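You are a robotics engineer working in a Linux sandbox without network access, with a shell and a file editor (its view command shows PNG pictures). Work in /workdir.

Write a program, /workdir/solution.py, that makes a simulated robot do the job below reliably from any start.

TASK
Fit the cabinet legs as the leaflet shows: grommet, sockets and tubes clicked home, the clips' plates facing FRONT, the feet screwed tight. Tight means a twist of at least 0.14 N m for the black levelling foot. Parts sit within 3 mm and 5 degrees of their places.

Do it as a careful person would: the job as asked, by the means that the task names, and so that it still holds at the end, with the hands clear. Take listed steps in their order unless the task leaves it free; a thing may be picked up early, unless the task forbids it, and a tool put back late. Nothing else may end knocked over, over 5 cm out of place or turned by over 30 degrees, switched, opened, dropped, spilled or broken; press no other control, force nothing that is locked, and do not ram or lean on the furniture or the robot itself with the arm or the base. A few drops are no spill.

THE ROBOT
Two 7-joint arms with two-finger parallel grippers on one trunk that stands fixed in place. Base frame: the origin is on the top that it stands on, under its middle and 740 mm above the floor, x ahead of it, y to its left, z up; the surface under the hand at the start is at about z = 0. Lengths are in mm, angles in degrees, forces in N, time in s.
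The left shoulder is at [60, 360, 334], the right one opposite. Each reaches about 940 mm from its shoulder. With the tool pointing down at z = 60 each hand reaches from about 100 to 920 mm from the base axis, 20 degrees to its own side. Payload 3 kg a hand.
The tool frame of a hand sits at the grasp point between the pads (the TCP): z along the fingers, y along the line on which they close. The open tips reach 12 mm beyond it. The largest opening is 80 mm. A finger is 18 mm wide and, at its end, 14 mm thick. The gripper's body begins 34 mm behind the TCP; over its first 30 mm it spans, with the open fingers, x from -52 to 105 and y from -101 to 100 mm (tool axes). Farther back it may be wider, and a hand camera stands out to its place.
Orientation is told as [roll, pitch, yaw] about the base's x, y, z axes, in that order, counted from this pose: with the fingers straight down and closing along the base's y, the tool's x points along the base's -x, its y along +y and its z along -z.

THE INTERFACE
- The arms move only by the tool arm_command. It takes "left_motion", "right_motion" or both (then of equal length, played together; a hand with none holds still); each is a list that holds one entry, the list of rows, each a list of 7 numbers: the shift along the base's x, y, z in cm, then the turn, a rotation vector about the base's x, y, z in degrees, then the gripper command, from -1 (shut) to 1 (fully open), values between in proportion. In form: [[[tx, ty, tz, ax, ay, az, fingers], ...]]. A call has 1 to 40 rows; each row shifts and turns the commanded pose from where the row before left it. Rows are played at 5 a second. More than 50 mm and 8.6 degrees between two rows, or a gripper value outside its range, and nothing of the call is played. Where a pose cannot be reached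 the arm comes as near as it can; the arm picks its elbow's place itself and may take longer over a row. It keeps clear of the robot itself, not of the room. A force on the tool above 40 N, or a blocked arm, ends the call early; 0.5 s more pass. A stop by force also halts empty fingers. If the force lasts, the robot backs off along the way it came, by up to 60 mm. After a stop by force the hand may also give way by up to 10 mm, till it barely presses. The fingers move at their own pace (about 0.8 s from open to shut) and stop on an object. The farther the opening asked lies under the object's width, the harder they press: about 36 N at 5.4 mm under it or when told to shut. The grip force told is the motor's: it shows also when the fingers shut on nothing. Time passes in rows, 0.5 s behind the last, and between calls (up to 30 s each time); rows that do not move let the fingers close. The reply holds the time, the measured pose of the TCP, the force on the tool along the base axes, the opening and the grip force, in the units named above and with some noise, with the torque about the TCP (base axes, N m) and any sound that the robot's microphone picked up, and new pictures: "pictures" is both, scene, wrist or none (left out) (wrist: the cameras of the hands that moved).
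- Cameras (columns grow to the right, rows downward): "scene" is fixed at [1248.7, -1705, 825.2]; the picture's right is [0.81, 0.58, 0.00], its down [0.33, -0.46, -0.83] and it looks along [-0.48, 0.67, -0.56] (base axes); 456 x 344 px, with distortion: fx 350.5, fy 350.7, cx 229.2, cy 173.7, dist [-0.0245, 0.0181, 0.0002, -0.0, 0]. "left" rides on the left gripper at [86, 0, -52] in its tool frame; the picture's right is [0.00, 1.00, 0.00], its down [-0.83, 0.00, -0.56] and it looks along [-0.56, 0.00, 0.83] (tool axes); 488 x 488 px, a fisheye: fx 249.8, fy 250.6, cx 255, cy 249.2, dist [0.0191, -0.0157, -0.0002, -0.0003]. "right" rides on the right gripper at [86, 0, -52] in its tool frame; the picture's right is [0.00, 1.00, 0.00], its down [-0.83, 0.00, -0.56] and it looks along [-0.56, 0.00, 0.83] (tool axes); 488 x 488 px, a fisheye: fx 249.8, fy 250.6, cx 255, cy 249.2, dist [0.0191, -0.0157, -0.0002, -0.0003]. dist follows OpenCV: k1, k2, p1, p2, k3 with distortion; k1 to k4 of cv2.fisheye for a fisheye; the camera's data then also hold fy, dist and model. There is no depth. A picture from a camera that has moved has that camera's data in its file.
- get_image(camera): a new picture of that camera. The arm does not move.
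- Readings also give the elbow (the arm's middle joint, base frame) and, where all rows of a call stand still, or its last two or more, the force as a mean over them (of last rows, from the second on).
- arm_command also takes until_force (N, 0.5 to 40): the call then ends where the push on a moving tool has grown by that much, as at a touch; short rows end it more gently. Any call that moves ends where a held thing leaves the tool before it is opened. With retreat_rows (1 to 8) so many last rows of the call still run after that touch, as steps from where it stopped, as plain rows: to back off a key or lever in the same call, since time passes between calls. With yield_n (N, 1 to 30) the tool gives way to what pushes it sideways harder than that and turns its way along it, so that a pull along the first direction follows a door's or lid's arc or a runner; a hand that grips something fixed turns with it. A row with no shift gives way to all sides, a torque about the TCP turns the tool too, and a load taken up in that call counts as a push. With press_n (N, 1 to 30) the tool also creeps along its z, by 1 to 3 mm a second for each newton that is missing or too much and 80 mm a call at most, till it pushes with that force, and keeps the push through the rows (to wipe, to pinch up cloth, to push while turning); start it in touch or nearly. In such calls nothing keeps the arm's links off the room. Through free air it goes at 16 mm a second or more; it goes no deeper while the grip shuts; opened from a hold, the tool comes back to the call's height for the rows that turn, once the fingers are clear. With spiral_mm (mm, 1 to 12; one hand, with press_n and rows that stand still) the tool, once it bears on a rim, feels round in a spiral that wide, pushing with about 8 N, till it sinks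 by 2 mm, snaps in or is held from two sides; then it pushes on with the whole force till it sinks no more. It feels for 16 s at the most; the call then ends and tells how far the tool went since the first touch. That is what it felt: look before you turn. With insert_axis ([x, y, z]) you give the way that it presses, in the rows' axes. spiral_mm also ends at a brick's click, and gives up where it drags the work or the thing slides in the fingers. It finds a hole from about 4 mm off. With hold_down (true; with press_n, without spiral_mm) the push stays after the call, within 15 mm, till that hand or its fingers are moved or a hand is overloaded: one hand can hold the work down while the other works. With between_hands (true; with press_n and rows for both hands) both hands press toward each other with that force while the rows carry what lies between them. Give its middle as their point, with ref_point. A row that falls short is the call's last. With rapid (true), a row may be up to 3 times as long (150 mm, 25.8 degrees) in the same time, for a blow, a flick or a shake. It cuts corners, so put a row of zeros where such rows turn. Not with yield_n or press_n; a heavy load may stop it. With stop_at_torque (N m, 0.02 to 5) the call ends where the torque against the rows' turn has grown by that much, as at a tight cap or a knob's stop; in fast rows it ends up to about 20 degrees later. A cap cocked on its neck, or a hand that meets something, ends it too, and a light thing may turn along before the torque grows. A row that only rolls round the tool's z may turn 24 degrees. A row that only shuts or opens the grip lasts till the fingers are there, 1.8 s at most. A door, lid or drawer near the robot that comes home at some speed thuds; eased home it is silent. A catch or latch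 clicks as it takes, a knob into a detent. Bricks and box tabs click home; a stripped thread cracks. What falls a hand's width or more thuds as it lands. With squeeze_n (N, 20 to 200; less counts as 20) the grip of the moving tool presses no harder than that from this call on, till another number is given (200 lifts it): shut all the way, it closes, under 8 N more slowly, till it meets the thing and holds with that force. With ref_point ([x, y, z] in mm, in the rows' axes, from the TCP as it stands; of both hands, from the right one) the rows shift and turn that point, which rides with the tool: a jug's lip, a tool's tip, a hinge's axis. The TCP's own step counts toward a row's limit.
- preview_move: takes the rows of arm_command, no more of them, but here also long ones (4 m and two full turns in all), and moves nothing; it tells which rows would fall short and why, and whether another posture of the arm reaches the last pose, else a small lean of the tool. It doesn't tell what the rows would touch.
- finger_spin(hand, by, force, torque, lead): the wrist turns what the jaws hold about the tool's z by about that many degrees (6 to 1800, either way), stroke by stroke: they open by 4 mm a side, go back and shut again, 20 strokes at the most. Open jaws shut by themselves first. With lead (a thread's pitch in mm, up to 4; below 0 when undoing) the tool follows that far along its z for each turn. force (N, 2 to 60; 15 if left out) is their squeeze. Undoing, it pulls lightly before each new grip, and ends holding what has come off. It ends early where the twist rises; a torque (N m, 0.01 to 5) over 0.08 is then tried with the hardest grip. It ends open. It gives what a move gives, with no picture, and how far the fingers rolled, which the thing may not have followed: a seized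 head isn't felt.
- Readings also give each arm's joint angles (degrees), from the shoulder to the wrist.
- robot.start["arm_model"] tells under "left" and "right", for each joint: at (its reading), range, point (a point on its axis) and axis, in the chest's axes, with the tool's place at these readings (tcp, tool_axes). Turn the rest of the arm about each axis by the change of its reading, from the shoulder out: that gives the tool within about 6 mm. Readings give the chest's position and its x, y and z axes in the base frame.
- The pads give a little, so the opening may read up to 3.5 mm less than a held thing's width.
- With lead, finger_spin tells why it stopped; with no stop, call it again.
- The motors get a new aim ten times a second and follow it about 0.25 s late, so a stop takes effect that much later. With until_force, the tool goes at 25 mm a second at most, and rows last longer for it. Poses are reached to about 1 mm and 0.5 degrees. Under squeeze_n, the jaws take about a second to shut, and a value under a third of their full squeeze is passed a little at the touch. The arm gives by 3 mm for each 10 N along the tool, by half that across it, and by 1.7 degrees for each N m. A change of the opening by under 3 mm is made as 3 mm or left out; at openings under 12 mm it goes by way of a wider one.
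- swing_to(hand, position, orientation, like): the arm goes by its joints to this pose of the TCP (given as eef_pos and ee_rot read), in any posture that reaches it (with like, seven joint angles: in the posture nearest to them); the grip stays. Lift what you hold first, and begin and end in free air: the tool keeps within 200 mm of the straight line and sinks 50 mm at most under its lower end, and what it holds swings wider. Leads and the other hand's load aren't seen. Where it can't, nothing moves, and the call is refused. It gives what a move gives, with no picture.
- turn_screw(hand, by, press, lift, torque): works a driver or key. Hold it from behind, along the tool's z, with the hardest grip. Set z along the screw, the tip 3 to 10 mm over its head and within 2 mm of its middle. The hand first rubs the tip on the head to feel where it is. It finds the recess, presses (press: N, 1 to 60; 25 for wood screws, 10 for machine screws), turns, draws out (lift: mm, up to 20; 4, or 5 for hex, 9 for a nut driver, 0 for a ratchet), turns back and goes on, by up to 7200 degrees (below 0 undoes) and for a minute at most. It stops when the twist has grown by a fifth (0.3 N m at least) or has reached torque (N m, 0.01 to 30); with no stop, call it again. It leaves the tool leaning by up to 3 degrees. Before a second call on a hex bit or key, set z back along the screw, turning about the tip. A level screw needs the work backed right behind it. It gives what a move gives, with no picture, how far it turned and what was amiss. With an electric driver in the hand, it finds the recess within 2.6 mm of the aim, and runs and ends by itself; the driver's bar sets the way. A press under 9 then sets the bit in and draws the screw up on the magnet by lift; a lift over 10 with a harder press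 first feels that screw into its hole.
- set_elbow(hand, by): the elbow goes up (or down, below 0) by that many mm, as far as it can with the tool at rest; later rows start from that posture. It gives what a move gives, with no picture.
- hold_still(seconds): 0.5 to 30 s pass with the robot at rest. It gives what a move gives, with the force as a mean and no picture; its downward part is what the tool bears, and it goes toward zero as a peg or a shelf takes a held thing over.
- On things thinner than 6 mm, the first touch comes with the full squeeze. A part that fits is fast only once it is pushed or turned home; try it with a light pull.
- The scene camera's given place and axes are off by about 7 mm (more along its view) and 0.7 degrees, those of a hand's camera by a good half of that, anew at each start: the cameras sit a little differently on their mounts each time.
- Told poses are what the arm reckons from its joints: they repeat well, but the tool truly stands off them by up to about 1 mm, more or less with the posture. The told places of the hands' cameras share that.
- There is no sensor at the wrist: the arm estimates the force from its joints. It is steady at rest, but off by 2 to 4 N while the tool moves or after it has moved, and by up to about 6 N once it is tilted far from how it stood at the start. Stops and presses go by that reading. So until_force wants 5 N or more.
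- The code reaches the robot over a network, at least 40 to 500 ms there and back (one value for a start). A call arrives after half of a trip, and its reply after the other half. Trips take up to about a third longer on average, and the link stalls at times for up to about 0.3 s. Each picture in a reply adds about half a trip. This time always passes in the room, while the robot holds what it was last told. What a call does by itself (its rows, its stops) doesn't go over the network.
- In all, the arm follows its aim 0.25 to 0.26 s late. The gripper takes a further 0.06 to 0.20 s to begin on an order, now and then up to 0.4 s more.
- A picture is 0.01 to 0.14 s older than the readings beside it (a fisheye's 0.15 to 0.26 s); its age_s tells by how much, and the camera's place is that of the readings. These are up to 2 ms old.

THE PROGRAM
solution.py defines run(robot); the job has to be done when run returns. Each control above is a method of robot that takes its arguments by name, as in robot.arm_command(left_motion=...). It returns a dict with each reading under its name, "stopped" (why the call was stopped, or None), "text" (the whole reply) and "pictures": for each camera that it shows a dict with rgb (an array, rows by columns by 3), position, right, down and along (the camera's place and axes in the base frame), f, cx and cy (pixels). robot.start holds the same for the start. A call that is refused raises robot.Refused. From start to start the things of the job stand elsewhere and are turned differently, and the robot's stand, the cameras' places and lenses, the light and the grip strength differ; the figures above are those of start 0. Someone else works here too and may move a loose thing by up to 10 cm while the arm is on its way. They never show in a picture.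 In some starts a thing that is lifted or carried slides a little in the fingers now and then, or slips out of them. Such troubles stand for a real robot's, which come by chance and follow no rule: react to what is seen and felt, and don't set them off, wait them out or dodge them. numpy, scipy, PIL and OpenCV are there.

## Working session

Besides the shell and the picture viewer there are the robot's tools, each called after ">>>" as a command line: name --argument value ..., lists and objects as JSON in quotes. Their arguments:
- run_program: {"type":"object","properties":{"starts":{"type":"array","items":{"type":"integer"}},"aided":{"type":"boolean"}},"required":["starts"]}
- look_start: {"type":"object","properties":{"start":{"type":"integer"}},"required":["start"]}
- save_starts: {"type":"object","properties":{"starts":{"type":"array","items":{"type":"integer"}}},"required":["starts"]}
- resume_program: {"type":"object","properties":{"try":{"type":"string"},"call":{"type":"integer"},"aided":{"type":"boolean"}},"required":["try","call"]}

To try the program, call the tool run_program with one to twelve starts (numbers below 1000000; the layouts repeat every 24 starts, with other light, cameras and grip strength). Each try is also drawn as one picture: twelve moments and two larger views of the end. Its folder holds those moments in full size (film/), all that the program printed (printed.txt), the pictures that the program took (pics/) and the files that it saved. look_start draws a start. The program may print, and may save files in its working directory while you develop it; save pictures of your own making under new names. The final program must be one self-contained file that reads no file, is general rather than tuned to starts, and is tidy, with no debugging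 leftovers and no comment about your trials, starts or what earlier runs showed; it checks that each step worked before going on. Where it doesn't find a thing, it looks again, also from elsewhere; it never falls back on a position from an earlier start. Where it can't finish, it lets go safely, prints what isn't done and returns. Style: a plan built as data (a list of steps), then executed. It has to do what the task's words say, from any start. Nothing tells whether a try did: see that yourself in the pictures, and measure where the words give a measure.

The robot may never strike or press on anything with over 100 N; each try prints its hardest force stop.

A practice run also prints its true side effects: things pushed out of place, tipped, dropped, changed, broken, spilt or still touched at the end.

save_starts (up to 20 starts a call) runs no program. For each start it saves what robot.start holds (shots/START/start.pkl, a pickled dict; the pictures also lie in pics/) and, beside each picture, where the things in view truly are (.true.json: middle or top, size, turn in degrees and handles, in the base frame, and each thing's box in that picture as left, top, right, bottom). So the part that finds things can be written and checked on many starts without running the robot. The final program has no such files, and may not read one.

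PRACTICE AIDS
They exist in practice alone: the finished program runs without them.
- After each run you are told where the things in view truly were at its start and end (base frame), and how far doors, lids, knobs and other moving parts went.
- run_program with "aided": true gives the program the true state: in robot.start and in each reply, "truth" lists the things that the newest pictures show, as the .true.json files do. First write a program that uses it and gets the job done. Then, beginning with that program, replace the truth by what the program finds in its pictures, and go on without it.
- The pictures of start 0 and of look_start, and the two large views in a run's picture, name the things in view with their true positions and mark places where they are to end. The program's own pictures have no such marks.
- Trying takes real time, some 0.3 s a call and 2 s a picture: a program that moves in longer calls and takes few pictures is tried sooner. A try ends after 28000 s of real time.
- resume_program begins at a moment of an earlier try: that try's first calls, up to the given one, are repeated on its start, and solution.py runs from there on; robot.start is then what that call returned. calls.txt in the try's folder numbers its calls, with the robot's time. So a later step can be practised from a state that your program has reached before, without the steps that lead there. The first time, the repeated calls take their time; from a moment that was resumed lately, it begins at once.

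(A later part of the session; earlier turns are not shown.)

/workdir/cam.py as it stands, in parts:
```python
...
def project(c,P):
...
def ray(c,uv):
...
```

>>> run_program --starts '[0]' --aided true

```text
start 0: the program ran to its end; ended at 26 s after 22 calls; force stops 0; side effects: none; picture: runs/005_start0/film.png
truly, at the start (base frame, mm): white plinth clip middle [566.0, -245.0, 17.0], turned 90.0 degrees; white plinth clip middle [566.0, -340.0, 17.0], turned 90.0 degrees; grey leg socket middle [380.0, -245.0, 29.0], turned 90.0 degrees; black leg tube middle [385.0, 359.0, 27.0], turned -152.0 degrees; black levelling foot middle [571.0, 358.0, 30.0], turned 108.0 degrees; grey leg socket middle [380.0, -340.0, 29.0], turned 90.0 degrees; black leg tube middle [382.0, 439.0, 27.0], turned 134.0 degrees; black levelling foot middle [548.0, 474.0, 30.0], turned -114.0 degrees; grey leg socket middle [475.0, -245.0, 29.0], turned 90.0 degrees; black leg tube middle [450.0, 365.0, 53.0], turned 90.0 degrees; black levelling foot middle [664.0, 376.0, 30.0], turned 31.0 degrees; grey leg socket middle [475.0, -340.0, 29.0], turned 90.0 degrees; black leg tube middle [450.0, 450.0, 53.0], turned 90.0 degrees; black levelling foot middle [663.0, 485.0, 30.0], turned -172.0 degrees; white waste grommet middle [655.0, -290.0, 22.0], turned 90.0 degrees; cabinet bottom panel middle [480.0, 60.0, 18.0], turned 90.0 degrees
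truly, at the end (base frame, mm): white plinth clip middle [566.0, -245.0, 17.0], turned 90.0 degrees; white plinth clip middle [566.0, -340.0, 17.0], turned 90.0 degrees; grey leg socket middle [380.0, -245.0, 29.0], turned 90.0 degrees; black leg tube middle [385.0, 359.0, 27.0], turned -152.0 degrees; black levelling foot middle [571.0, 358.0, 30.0], turned 108.0 degrees; grey leg socket middle [380.0, -340.0, 29.0], turned 90.0 degrees; black leg tube middle [382.0, 439.0, 27.0], turned 134.0 degrees; black levelling foot middle [548.0, 474.0, 30.0], turned -114.0 degrees; grey leg socket middle [475.0, -245.0, 29.0], turned 90.0 degrees; black leg tube middle [450.0, 365.0, 53.0], turned 90.0 degrees; black levelling foot middle [664.0, 376.0, 30.0], turned 31.0 degrees; grey leg socket middle [475.0, -340.0, 29.0], turned 90.0 degrees; black leg tube middle [450.0, 450.0, 53.0], turned 90.0 degrees; black levelling foot middle [663.0, 485.0, 30.0], turned -172.0 degrees; white waste grommet middle [655.0, -290.0, 22.0], turned 90.0 degrees; cabinet bottom panel middle [480.0, 60.0, 18.0], turned 90.0 degrees
/workdir/runs/005_start0 ['.link', 'solution.py', 'printed.txt', 'pics'] solution.py 3.13.15 (main, Aug  5 2026, 12:25:43) [GCC 15.3.0]
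True 2
['Refused', 'start']
[520.8, 19.5, 289.6] [0.1, 0.0, 90.1] [26.0, 11.0, 14.2, 111.1, -3.1, 58.3, -48.5] None
[399.4, 70.1, 289.3] [-0.3, 0.3, 179.2] [27.1, 2.6, 24.8, 122.3, -1.4, 54.9, -126.5] None
dict_keys(['stopped', 'text', 'taken', 'truth', 'pictures']) taken
[299.9, 119.8, 250.0] [0.6, -20.3, 178.6] [29.9, 10.6, 29.4, 118.4, 13.5, 63.7, -126.5] None
[200.1, -21.0, 240.3] [-0.1, -19.7, 178.8] [31.8, -20.8, 28.5, 151.3, 30.6, 61.6, -139.1] None
[199.9, 71.0, 239.8] [-0.1, -20.1, 179.4] [32.4, -5.2, 33.4, 137.4, 25.2, 58.0, -129.6] None
[200.4, 170.0, 239.5] [0.1, -20.1, 178.8] [35.9, 12.0, 35.4, 120.1, 14.5, 57.3, -116.4] None
[199.0, 259.6, 240.2] [0.0, -20.1, 178.8] [43.1, 27.2, 33.9, 100.7, 5.3, 61.4, -107.0] None
[260.6, 260.3, 131.1] [-0.4, -19.9, 179.5] [43.7, 39.5, 28.3, 97.5, 1.3, 53.9, -112.9] None
[259.5, 169.6, 129.2] [0.1, -19.9, 178.7] [34.7, 27.6, 31.5, 117.7, 5.5, 46.9, -118.5] None
[260.3, 70.4, 130.1] [-0.1, -20.2, 179.2] [24.8, 15.0, 35.3, 135.5, 13.2, 42.9, -129.7] None
[260.0, -20.8, 130.9] [0.1, -19.8, 179.1] [18.5, 2.7, 36.1, 149.2, 22.0, 42.4, -142.5] None
[451.3, 121.1, 289.9] [0.1, -0.3, 178.8] [22.7, 16.8, 30.8, 105.4, -9.6, 60.6, -121.6] None
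```

```bash
cd /workdir; python3 -c "
from cam import *
ims=[pickle.load(open(f'runs/005_start0/p{i:02d}.pkl','rb')) for i in range(10)]
cv2.imwrite('v/a.png',np.vstack([np.hstack([c['rgb'][:,:,::-1] for c in ims[1:10][i*3:i*3+3]]) for i in range(3)]))
"
```

```text
(no output)
```

View /workdir/v/a.png

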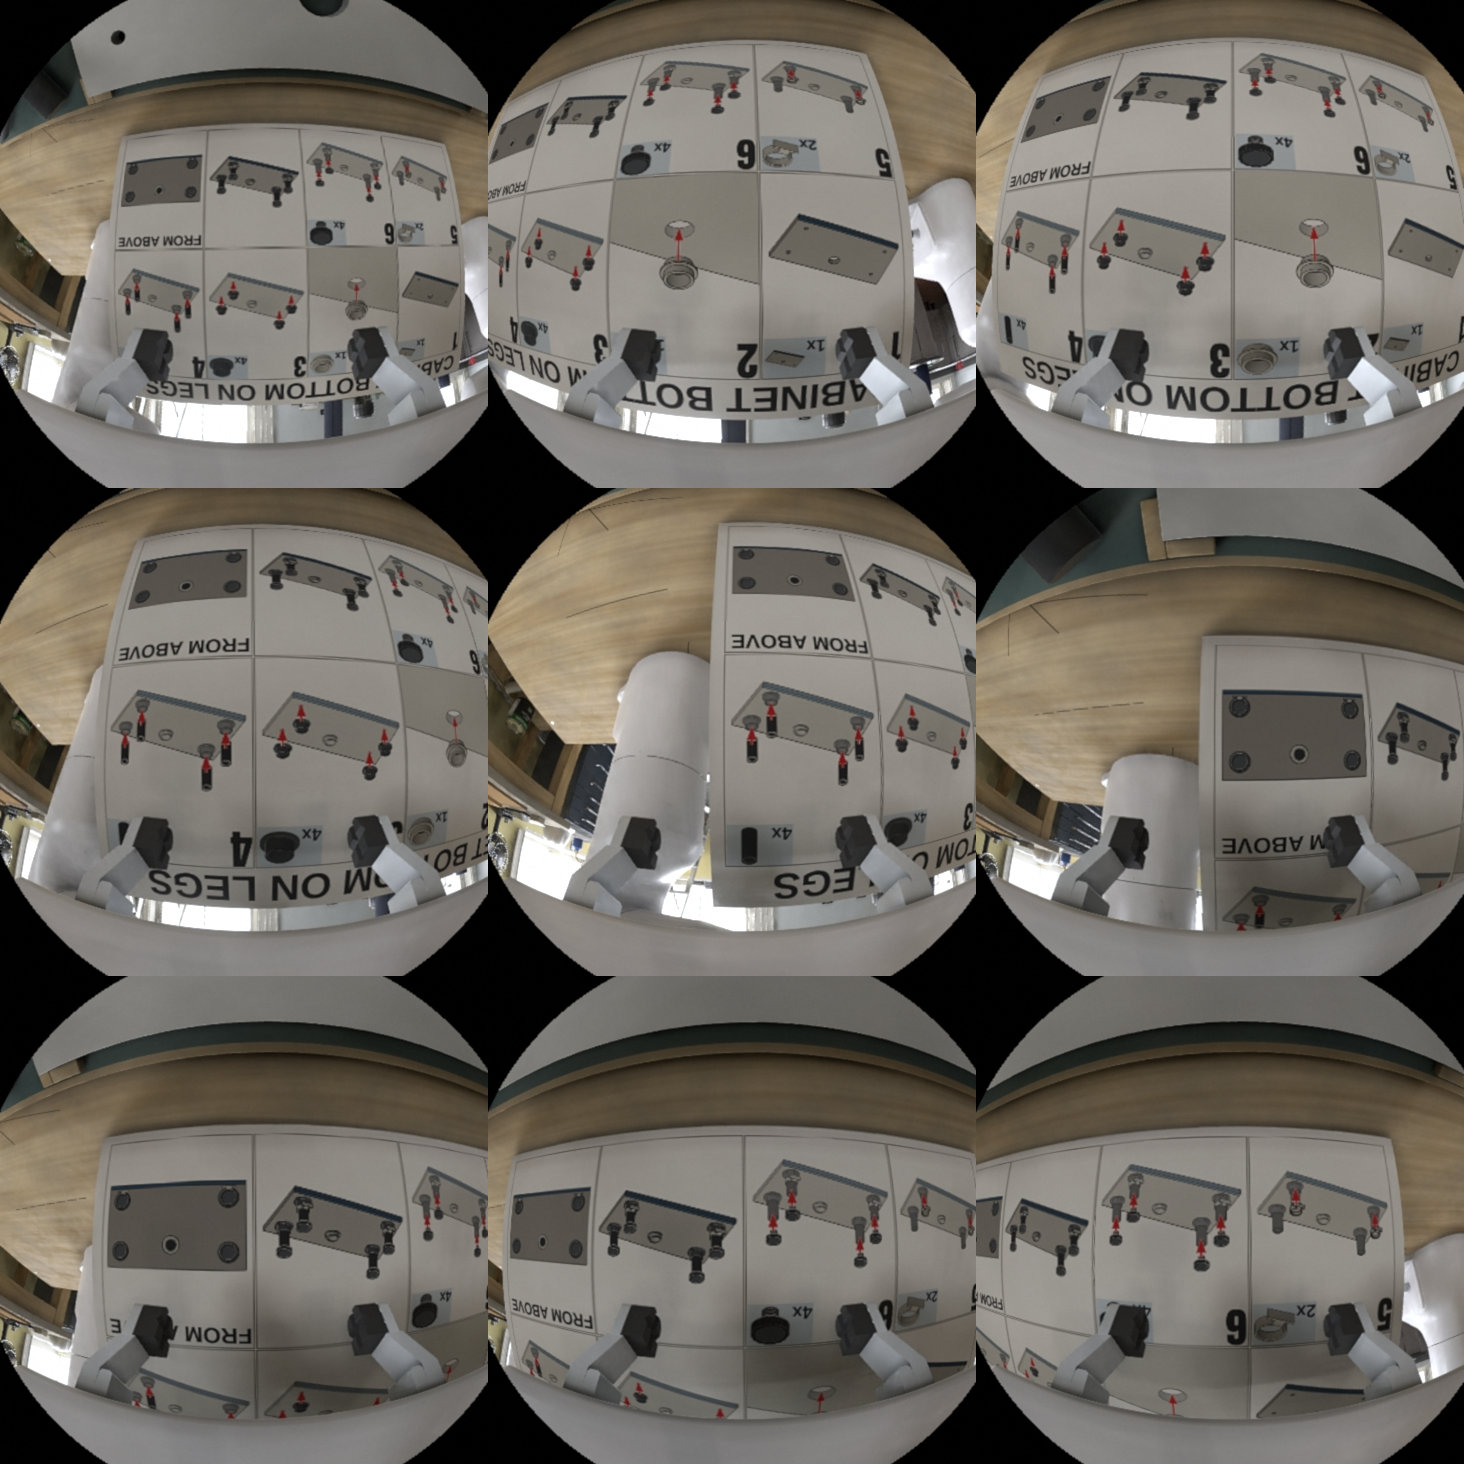

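```bash
cd /workdir; python3 -c "
from cam import *
ims=[pickle.load(open(f'runs/005_start0/p{i:02d}.pkl','rb')) for i in range(10)]
def view(c,uv,fov=30,n=640):
    a=ray(c,np.array(uv,float)); r=-c['right']; r=r-a*(a@r); r/=np.linalg.norm(r); d=np.cross(a,r)
    g=np.linspace(-1,1,n)*np.tan(np.radians(fov/2)); X,Y=np.meshgrid(g,g)
    P=c['position']+100*(a+X[...,None]*r+Y[...,None]*d)
    m=project(c,P).astype('f4')
    im=cv2.remap(c['rgb'][:,:,::-1],m[...,0],m[...,1],cv2.INTER_LANCZOS4)
    return np.clip(im*1.5,0,255).astype('u1')
V=[view(ims[3],(338,290),50),view(ims[4],(330,300),50),view(ims[5],(315,300),50),view(ims[9],(340,280),50),view(ims[8],(320,280),50),view(ims[7],(330,270),50)]
cv2.imwrite('v/a.png',np.vstack([np.hstack(V[:3]),np.hstack(V[3:])]))
"
```

```text
(no output)
```

View /workdir/v/a.png

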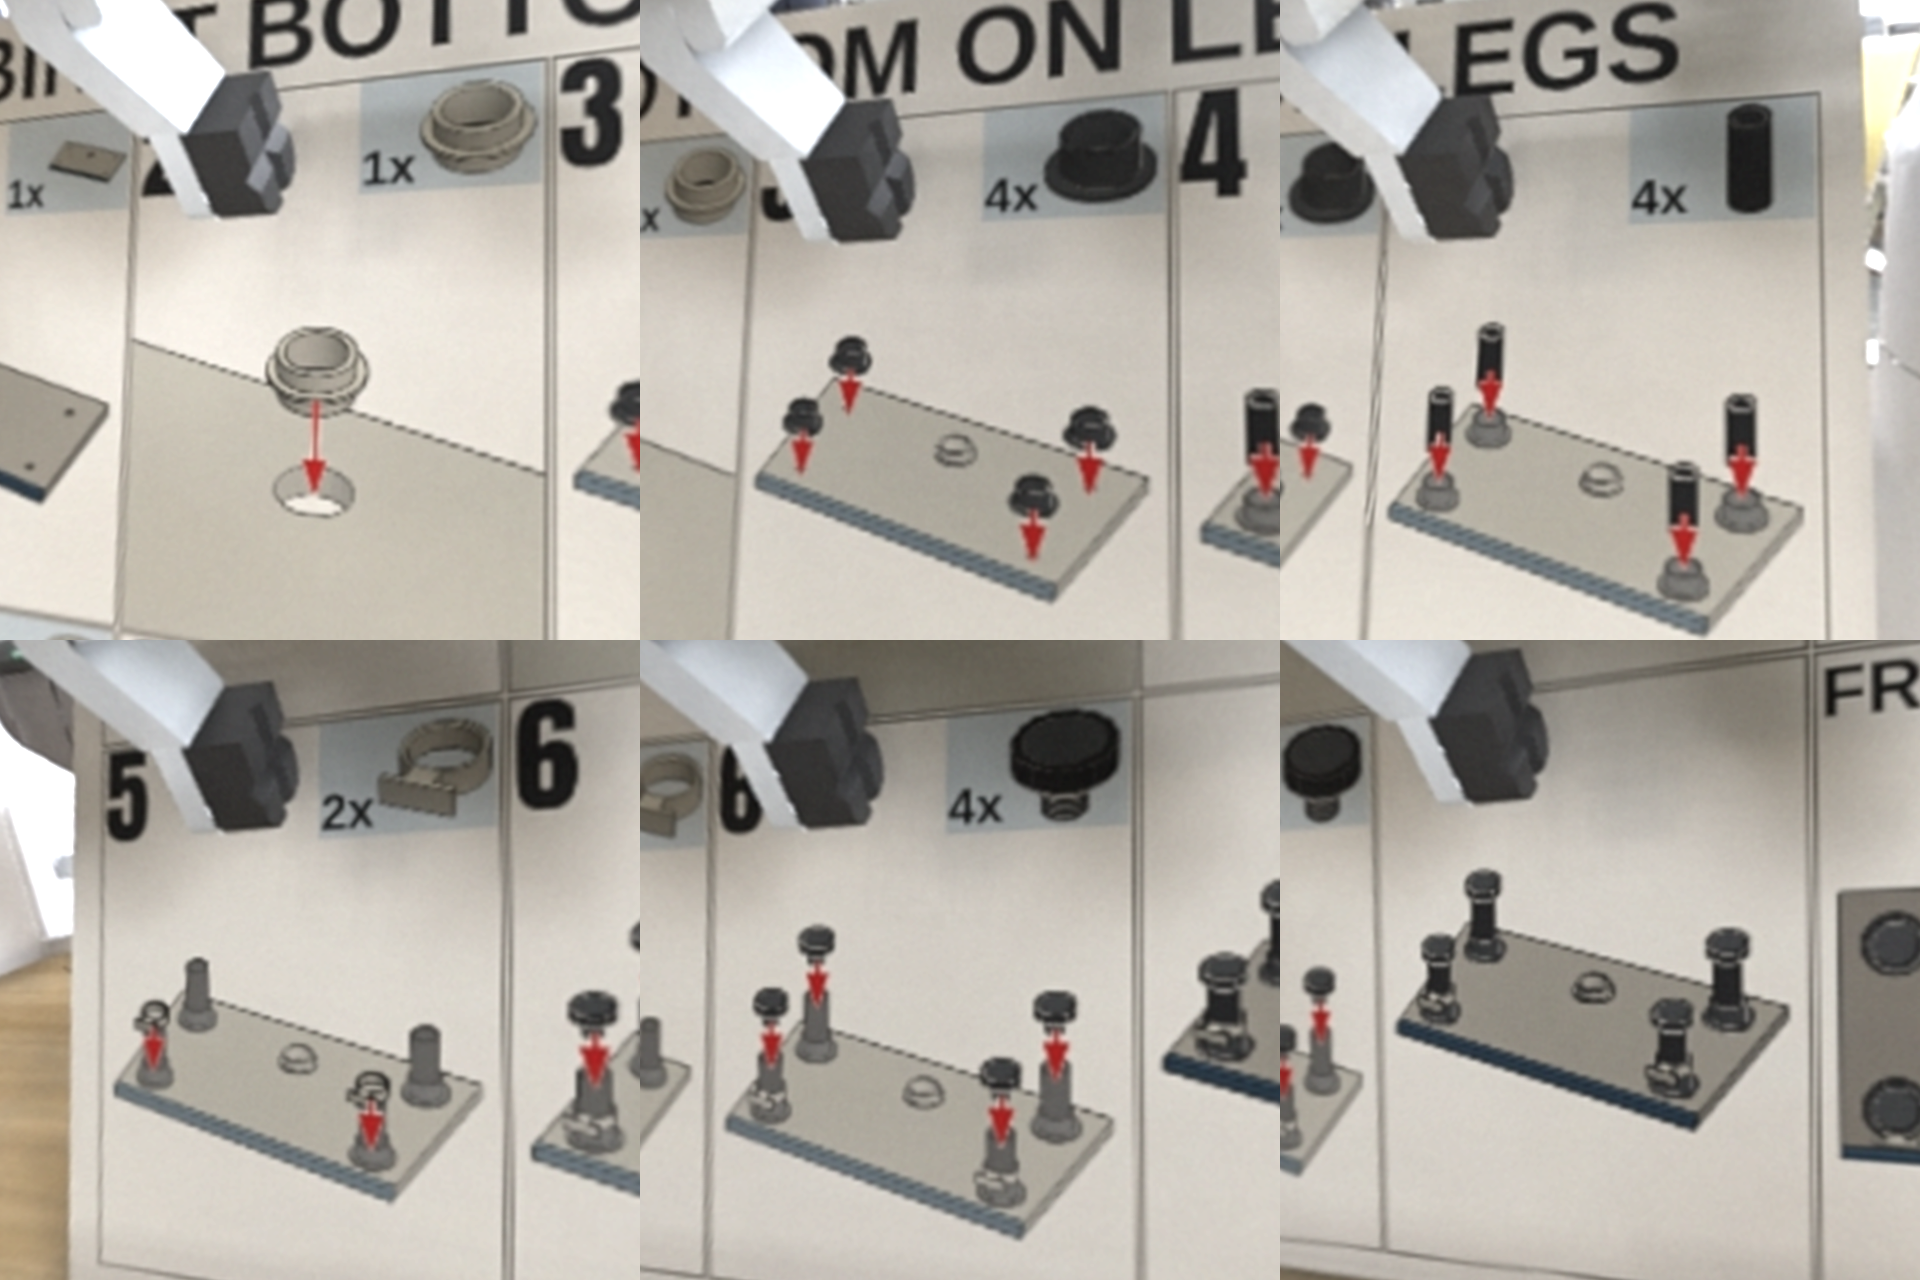

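View /workdir/runs/005_start0/film.png

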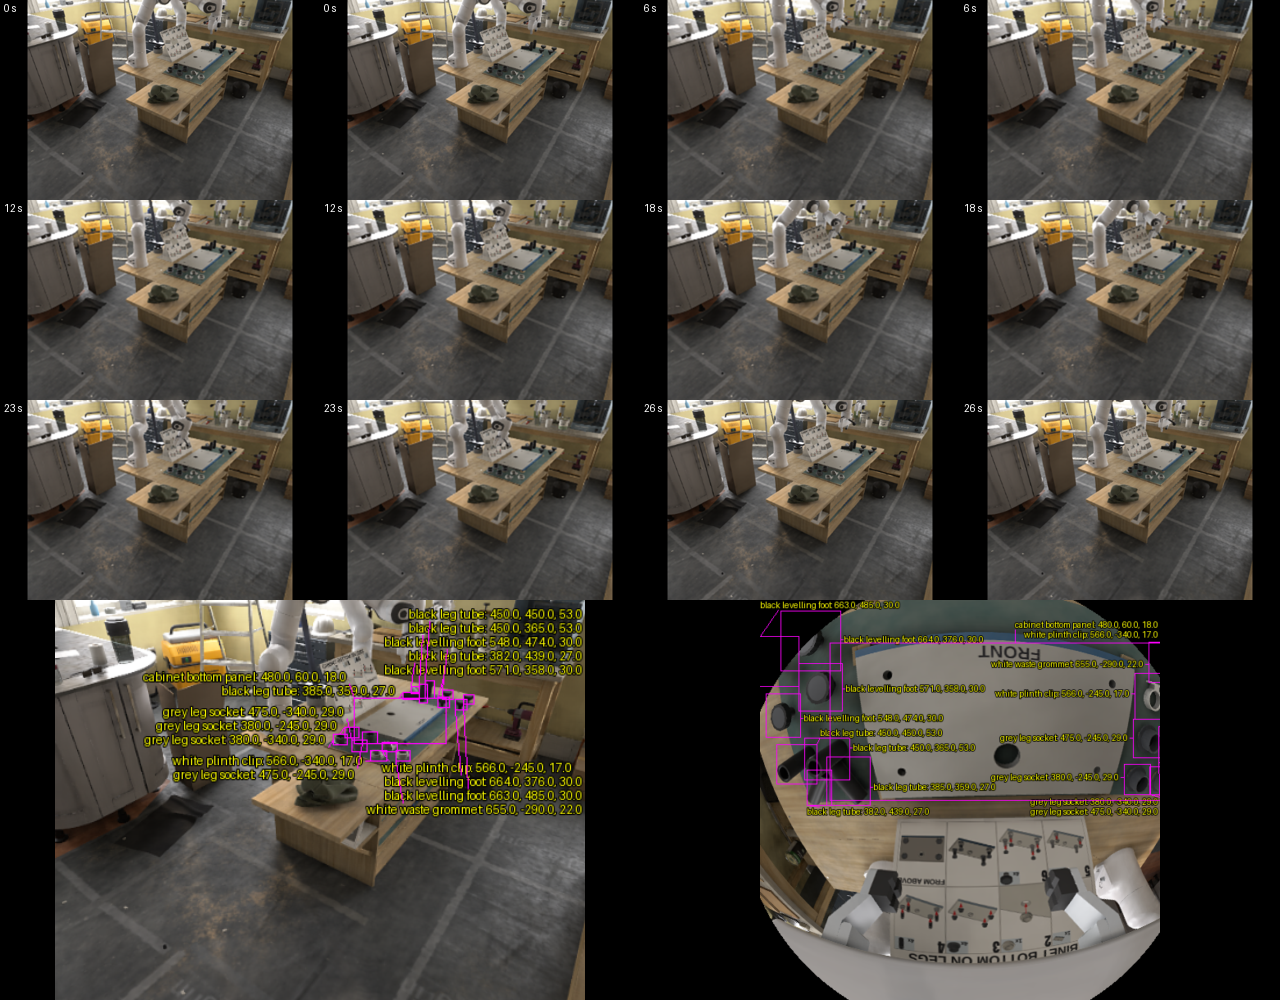

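```bash
cd /workdir; cat > dev.py <<'E'
import os, sys, pickle, time
import numpy as np
from scipy.spatial.transform import Rotation as Rot
R0=np.diag([-1.,1,-1])
def rot(rpy): return Rot.from_euler('xyz',rpy,degrees=True).as_matrix()
class Dev:
    def __init__(s,robot): s.robot=robot; s.r=robot.start; s.n=0; s.g={'left':1,'right':1}
    def note(s,hand,r):
        s.r=r
        extra=[l for l in r['text'].split('\n') if not l.startswith(('left_','right_','chest','time'))]
        print(r['time'],hand,r[hand+'_eef_pos'],r[hand+'_ee_rot'],'F',r[hand+'_contact_force'],'M',r[hand+'_moment'],'gap',r[hand+'_finger_gap'],r[hand+'_grasp_force'],r[hand+'_joint angles'],r['stopped'],extra)
        return r
    def go(s,hand,p,rpy,g=None,step=40,**kw):
        r=s.r
        if g is not None: s.g[hand]=g
        p0=np.array(r[hand+'_eef_pos']); Ra=rot(r[hand+'_ee_rot']); Rb=rot(rpy)
        rv=Rot.from_matrix(Rb@Ra.T).as_rotvec(degrees=True); d=np.array(p)-p0
        k=int(max(1,np.ceil(np.linalg.norm(d)/step),np.ceil(np.linalg.norm(rv)/8)))
        rows=[list(d/k/10)+list(rv/k)+[s.g[hand]]]*k
        return s.note(hand,s.robot.arm_command(**{hand+'_motion':[rows]},**kw))
    def rows(s,hand,rows,**kw):
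        return s.note(hand,s.robot.arm_command(**{hand+'_motion':[[list(map(float,r)) for r in rows]]},**kw))
    def pic(s,hand):
        im=s.robot.get_image(camera=hand)
        c=im['pictures'][hand]; c['truth']=im.get('truth'); c['reading']={k:v for k,v in s.r.items() if k not in('pictures','truth')}
        pickle.dump(c,open(f'p{s.n:02d}.pkl','wb')); print('pic',s.n); s.n+=1
        return c
E
cat > solution.py <<'E'
import sys; sys.path.insert(0,'/workdir')
from dev import *
def run(robot):
    d=Dev(robot)
    y0=-40
    d.go('right',[520,y0-350,200],[0,0,0]); d.pic('right')
    d.go('right',[460,y0-350,110],[0,0,0]); d.pic('right')
    d.go('right',[600,y0-350,75],[0,0,0]); d.pic('right')
    d.go('right',[655,y0-350,60],[0,0,0]); d.pic('right')
    d.go('right',[475,y0-305,65],[0,0,0]); d.pic('right')
    d.go('right',[430,y0-220,110],[0,0,0]); 
    d.go('right',[430,y0-230,90],[0,-35,-90]); d.pic('right')
    d.go('right',[620,y0-230,80],[0,-35,-90]); d.pic('right')
    d.go('right',[560,y0-350,200],[0,0,0]); 
    d.go('left',[520,y0+390,230],[0,0,0]); d.pic('left')
    d.go('left',[440,y0+350,140],[0,0,0]); d.pic('left')
    d.go('left',[620,y0+430,100],[0,0,0]); d.pic('left')
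    d.go('left',[400,y0+404,130],[0,0,0]); 
    d.go('left',[380,y0+404,70],[0,-5,0]); d.pic('left')
    d.go('left',[400,y0+404,150],[0,0,0]); 
    d.go('left',[450,y0+350,150],[0,0,90]); d.pic('left')
    d.go('left',[420,y0+400,140],[0,0,170]); d.pic('left')
    d.go('left',[400,y0+460,140],[0,0,90]); 
    d.go('left',[400,y0+440,140],[0,0,0]); 
    d.go('left',[400,y0+400,120],[0,0,-90]); d.pic('left')
    d.go('left',[600,y0+470,100],[0,-20,-90]); d.pic('left')
E
```

```text
(no output)
```

>>> run_program --starts '[1]' --aided true

```text
start 1: the program ran to its end; ended at 49 s after 36 calls; force stops 0; side effects: none; picture: runs/006_start1/film.png
truly, at the start (base frame, mm): white plinth clip middle [566.0, -345.0, 17.0], turned 90.0 degrees; white plinth clip middle [566.0, -440.0, 17.0], turned 90.0 degrees; grey leg socket middle [380.0, -345.0, 29.0], turned 90.0 degrees; black leg tube middle [392.0, 260.0, 27.0], turned -67.0 degrees; black levelling foot middle [547.0, 279.0, 30.0], turned 89.0 degrees; grey leg socket middle [380.0, -440.0, 29.0], turned 90.0 degrees; black leg tube middle [392.0, 364.0, 27.0], turned -178.0 degrees; black levelling foot middle [556.0, 430.0, 20.0], turned -44.0 degrees; grey leg socket middle [475.0, -345.0, 29.0], turned 90.0 degrees; black leg tube middle [450.0, 265.0, 53.0], turned 90.0 degrees; black levelling foot middle [687.0, 258.0, 30.0], turned 17.0 degrees; grey leg socket middle [475.0, -440.0, 29.0], turned 90.0 degrees; black leg tube middle [450.0, 350.0, 53.0], turned 90.0 degrees; black levelling foot middle [641.0, 428.0, 20.0], turned -173.0 degrees; white waste grommet middle [655.0, -390.0, 22.0], turned 90.0 degrees; cabinet bottom panel middle [480.0, -40.0, 18.0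], turned 90.0 degrees
truly, at the end (base frame, mm): white plinth clip middle [566.0, -345.0, 17.0], turned 90.0 degrees; white plinth clip middle [566.0, -440.0, 17.0], turned 90.0 degrees; grey leg socket middle [380.0, -345.0, 29.0], turned 90.0 degrees; black leg tube middle [392.0, 260.0, 27.0], turned -67.0 degrees; black levelling foot middle [547.0, 279.0, 30.0], turned 89.0 degrees; grey leg socket middle [380.0, -440.0, 29.0], turned 90.0 degrees; black leg tube middle [392.0, 364.0, 27.0], turned -178.0 degrees; black levelling foot middle [556.0, 430.0, 20.0], turned -44.0 degrees; grey leg socket middle [475.0, -345.0, 29.0], turned 90.0 degrees; black leg tube middle [450.0, 265.0, 53.0], turned 90.0 degrees; black levelling foot middle [687.0, 258.0, 30.0], turned 17.0 degrees; grey leg socket middle [475.0, -440.0, 29.0], turned 90.0 degrees; black leg tube middle [450.0, 350.0, 53.0], turned 90.0 degrees; black levelling foot middle [641.0, 428.0, 20.0], turned -173.0 degrees; white waste grommet middle [655.0, -390.0, 22.0], turned 90.0 degrees; joinery job board middle [515.0, -40.0, 10.0], turned 90.0 degrees
, -120.0]"]
pic 7
23.5 left [440.2, 310.0, 140.0] [0.0, 0.0, 0.0] F [0.7, 1.1, -1.6] M [0.05, -0.03, -0.11] gap 80.0 0.0 [-2.5, -5.3, 10.4, 159.3, 2.1, 26.0, 6.0] None ["left joints allow a turn about the tool's z of: [220.0, -110.0]"]
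pic 8
25.8 left [620.4, 389.8, 100.0] [0.0, 0.1, 0.0] F [0.8, 1.6, -1.8] M [-0.04, 0.09, -0.21] gap 80.0 0.1 [-7.9, 23.6, 4.7, 124.8, -3.5, 31.8, -0.7] None ["left joints allow a turn about the tool's z of: [240.0, -160.0]"]
pic 9
28.6 left [401.6, 364.1, 130.5] [0.0, 0.0, 0.0] F [0.9, 0.4, -0.6] M [0.15, 0.02, 0.1] gap 80.0 0.0 [-6.5, -9.7, 6.6, 166.8, 2.9, 22.9, -2.6] None ["left joints allow a turn about the tool's z of: [220.0, -130.0]"]
30.5 left [379.0, 363.2, 70.3] [-0.2, -5.1, -0.1] F [0.7, 1.2, -1.0] M [-0.02, 0.09, -0.1] gap 80.0 0.0 [-5.1, 3.2, 4.2, 172.2, -0.5, -0.6, -0.5] None ["left joints allow a turn about the tool's z of: [250.0, -150.0]"]
pic 10
32.0 left [398.8, 364.7, 149.6] [0.3, -0.1, -0.1] F [1.4, 0.5, -0.1] M [0.29, 0.27, 0.2] gap 80.0 0.0 [-9.6, -14.5, 10.3, 167.1, 4.9, 27.0, -4.1] None ["left joints allow a turn about the tool's z of: [250.0, -160.0]"]
35.0 left [451.3, 309.6, 149.6] [0.0, 0.1, 90.5] F [-0.1, 1.7, -0.8] M [-0.14, 0.05, -0.1] gap 80.0 0.1 [-18.5, -6.0, 27.0, 157.2, 5.9, 28.2, 93.6] None ["left joints allow a turn about the tool's z of: [300.0, -30.0]"]
pic 11
38.1 left [420.5, 359.5, 139.3] [-0.2, 0.0, 169.6] F [1.7, 1.9, -1.3] M [-0.19, 0.21, -0.07] gap 80.0 0.1 [-75.9, -70.0, 87.5, 156.3, 79.4, 72.5, 118.6] None ["left joints allow a turn about the tool's z of: [360.0, 0.0]"]
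pic 12
40.9 left [400.4, 419.6, 140.1] [0.2, -0.1, 89.7] F [0.7, 0.7, -1.3] M [0.09, 0.04, -0.07] gap 80.0 0.1 [-82.6, -62.5, 85.8, 159.0, 75.5, 65.9, 30.2] None ["left joints allow a turn about the tool's z of: [270.0, -90.0]"]
43.9 left [399.9, 399.9, 140.6] [-0.4, -0.2, 0.2] F [1.1, 1.8, 0.1] M [-0.16, -0.08, -0.14] gap 80.0 0.1 [-77.5, -52.5, 83.8, 160.3, 70.5, 57.3, -54.0] None ["left joints allow a turn about the tool's z of: [190.0, -170.0]"]
47.0 left [400.7, 360.5, 120.3] [0.0, 0.3, -90.1] F [0.7, 1.1, -1.5] M [0.06, -0.02, -0.04] gap 80.0 0.0 [-72.3, -38.9, 86.9, 161.3, 65.4, 43.2, -134.3] None ["left joints allow a turn about the tool's z of: [100.0, -260.0]"]
pic 13
49.1 left [599.7, 430.6, 100.0] [-0.2, -20.1, -89.7] F [1.3, 0.9, -0.7] M [0.02, 0.43, -0.21] gap 80.0 0.0 [-135.8, -43.3, 120.1, 120.0, 67.0, 64.5, -145.8] None ["left joints allow a turn about the tool's z of: [70.0, -260.0]"]
pic 14
```

```bash
cd /workdir; head -20 runs/006_start1/printed.txt | cut -c1-260; cat > mont.py <<'E'
import sys
from cam import *
def mont(ims,cols,out,scale=1,gamma=0.7):
    ims=[(255*(i/255.)**gamma).astype('u1') for i in ims]
    ims=[cv2.resize(i,None,fx=scale,fy=scale,interpolation=cv2.INTER_CUBIC) for i in ims]
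    while len(ims)%cols: ims.append(np.zeros_like(ims[0]))
    cv2.imwrite(out,np.vstack([np.hstack(ims[i:i+cols]) for i in range(0,len(ims),cols)]))
if __name__=='__main__':
    run=sys.argv[1]; cols=int(sys.argv[2]); sc=float(sys.argv[3])
    mont([pickle.load(open(f'runs/{run}/p{int(i):02d}.pkl','rb'))['rgb'][:,:,::-1] for i in sys.argv[4:]],cols,'v/a.png',sc)
E
python3 mont.py 006_start1 3 1.3 1 2 3 4 5 6; cp v/a.png v/b.png;  python3 mont.py 006_start1 3 1.3 8 9 10 12 13 14
```

```text
2.4 right [520.0, -390.3, 199.9] [0.2, 0.0, 0.0] F [1.3, 1.8, 1.0] M [-0.12, 0.1, 0.01] gap 80.0 0.0 [8.4, -2.8, -12.3, 143.7, -0.7, 39.0, -3.3] None ["right joints allow a turn about the tool's z of: [120.0, -200.0]"]
pic 0
3.8 right [459.5, -389.1, 110.0] [0.0, -0.1, 0.0] F [1.1, 1.9, -0.1] M [-0.17, 0.2, 0.01] gap 80.0 0.0 [8.1, 2.8, -11.9, 156.2, 1.7, 21.0, -5.4] None ["right joints allow a turn about the tool's z of: [120.0, -200.0]"]
pic 1
5.4 right [601.5, -389.8, 74.5] [0.0, 0.2, 0.0] F [-1.4, 1.6, 0.0] M [-0.14, -0.07, -0.01] gap 80.0 0.0 [6.0, 25.0, -8.5, 128.2, 7.8, 27.5, -8.6] None ["right joints allow a turn about the tool's z of: [160.0, -250.0]"]
pic 2
6.6 right [654.2, -390.5, 60.6] [0.0, 0.2, 0.0] F [-0.9, 1.7, -1.4] M [-0.18, -0.09, 0.07] gap 80.0 0.1 [5.0, 33.0, -7.7, 116.4, 8.1, 31.3, -8.3] None ["right joints allow a turn about the tool's z of: [160.0, -240.0]"]
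pic 3
8.6 right [474.9, -344.9, 65.6] [-0.1, -0.4, 0.0] F [3.8, 2.4, 0.5] M [-0.19, 0.35, -0.04] gap 80.0 0.1 [11.3, 13.1, -7.7, 152.7, 6.8, 14.0, -2.8] None ["right joints allow a turn about the tool's z of: [160.0, -260.0]"]
pic 4
10.2 right [429.9, -260.1, 109.4] [-0.2, 0.2, -0.2] F [0.3, -0.2, -0.2] M [0.01, 0.02, 0.05] gap 80.0 0.1 [21.4, 0.7, -6.2, 159.2, -0.1, 20.3, 15.4] None ["right joints allow a turn about the tool's z of: [100.0, -220.0]"]
15.2 right [430.4, -269.4, 90.1] [0.2, -35.4, -90.1] F [2.1, 4.0, 0.0] M [-0.26, 0.15, -0.13] gap 80.0 0.1 [112.3, 58.8, -72.3, 147.7, 40.9, 45.4, 90.9] None ["right joints allow a turn about the tool's z of: [0.0, -350.0]"]
pic 5
17.0 right [620.1, -270.4, 80.9] [-0.5, -35.0, -89.6] F [0.0, 3.1, 0.5] M [-0.2, -0.02, -0.02] gap 80.0 0.0 [79.7, 67.9, -66.2, 113.4, 35.7, 52.1, 87.8] None ["right joints allow a turn about the tool's z of: [40.0, -340.0]"]
pic 6
20.3 right [559.8, -390.4, 199.6] [0.5, 0.2, 0.0] F [-1.7, 2.4, 0.6] M [-0.16, -0.12, 0.05] gap 80.0 0.1 [66.7, 10.2, -70.1, 135.6, 15.1, 42.1, -14.5] None ["right joints allow a turn about the tool's z of: [160.0, -200.0]"]
21.7 left [519.7, 350.4, 229.4] [0.1, 0.0, 0.0] F [1.3, 2.1, -0.6] M [-0.24, 0.17, -0.35] gap 80.0 0.0 [-5.7, -6.4, 6.9, 142.7, 0.9, 43.7, 0.6] None ["left joints allow a turn about the tool's z of: [210.0, -120.0]"]
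pic 7
23.5 left [440.2, 310.0, 140.0] [0.0, 0.0, 0.0] F [0.7, 1.1, -1.6] M [0.05, -0.03, -0.11] gap 80.0 0.0 [-2.5, -5.3, 10.4, 159.3, 2.1, 26.0, 6.0] None ["left joints allow a turn about the tool's z of: [220.0, -110.0]"]
pic 8
```

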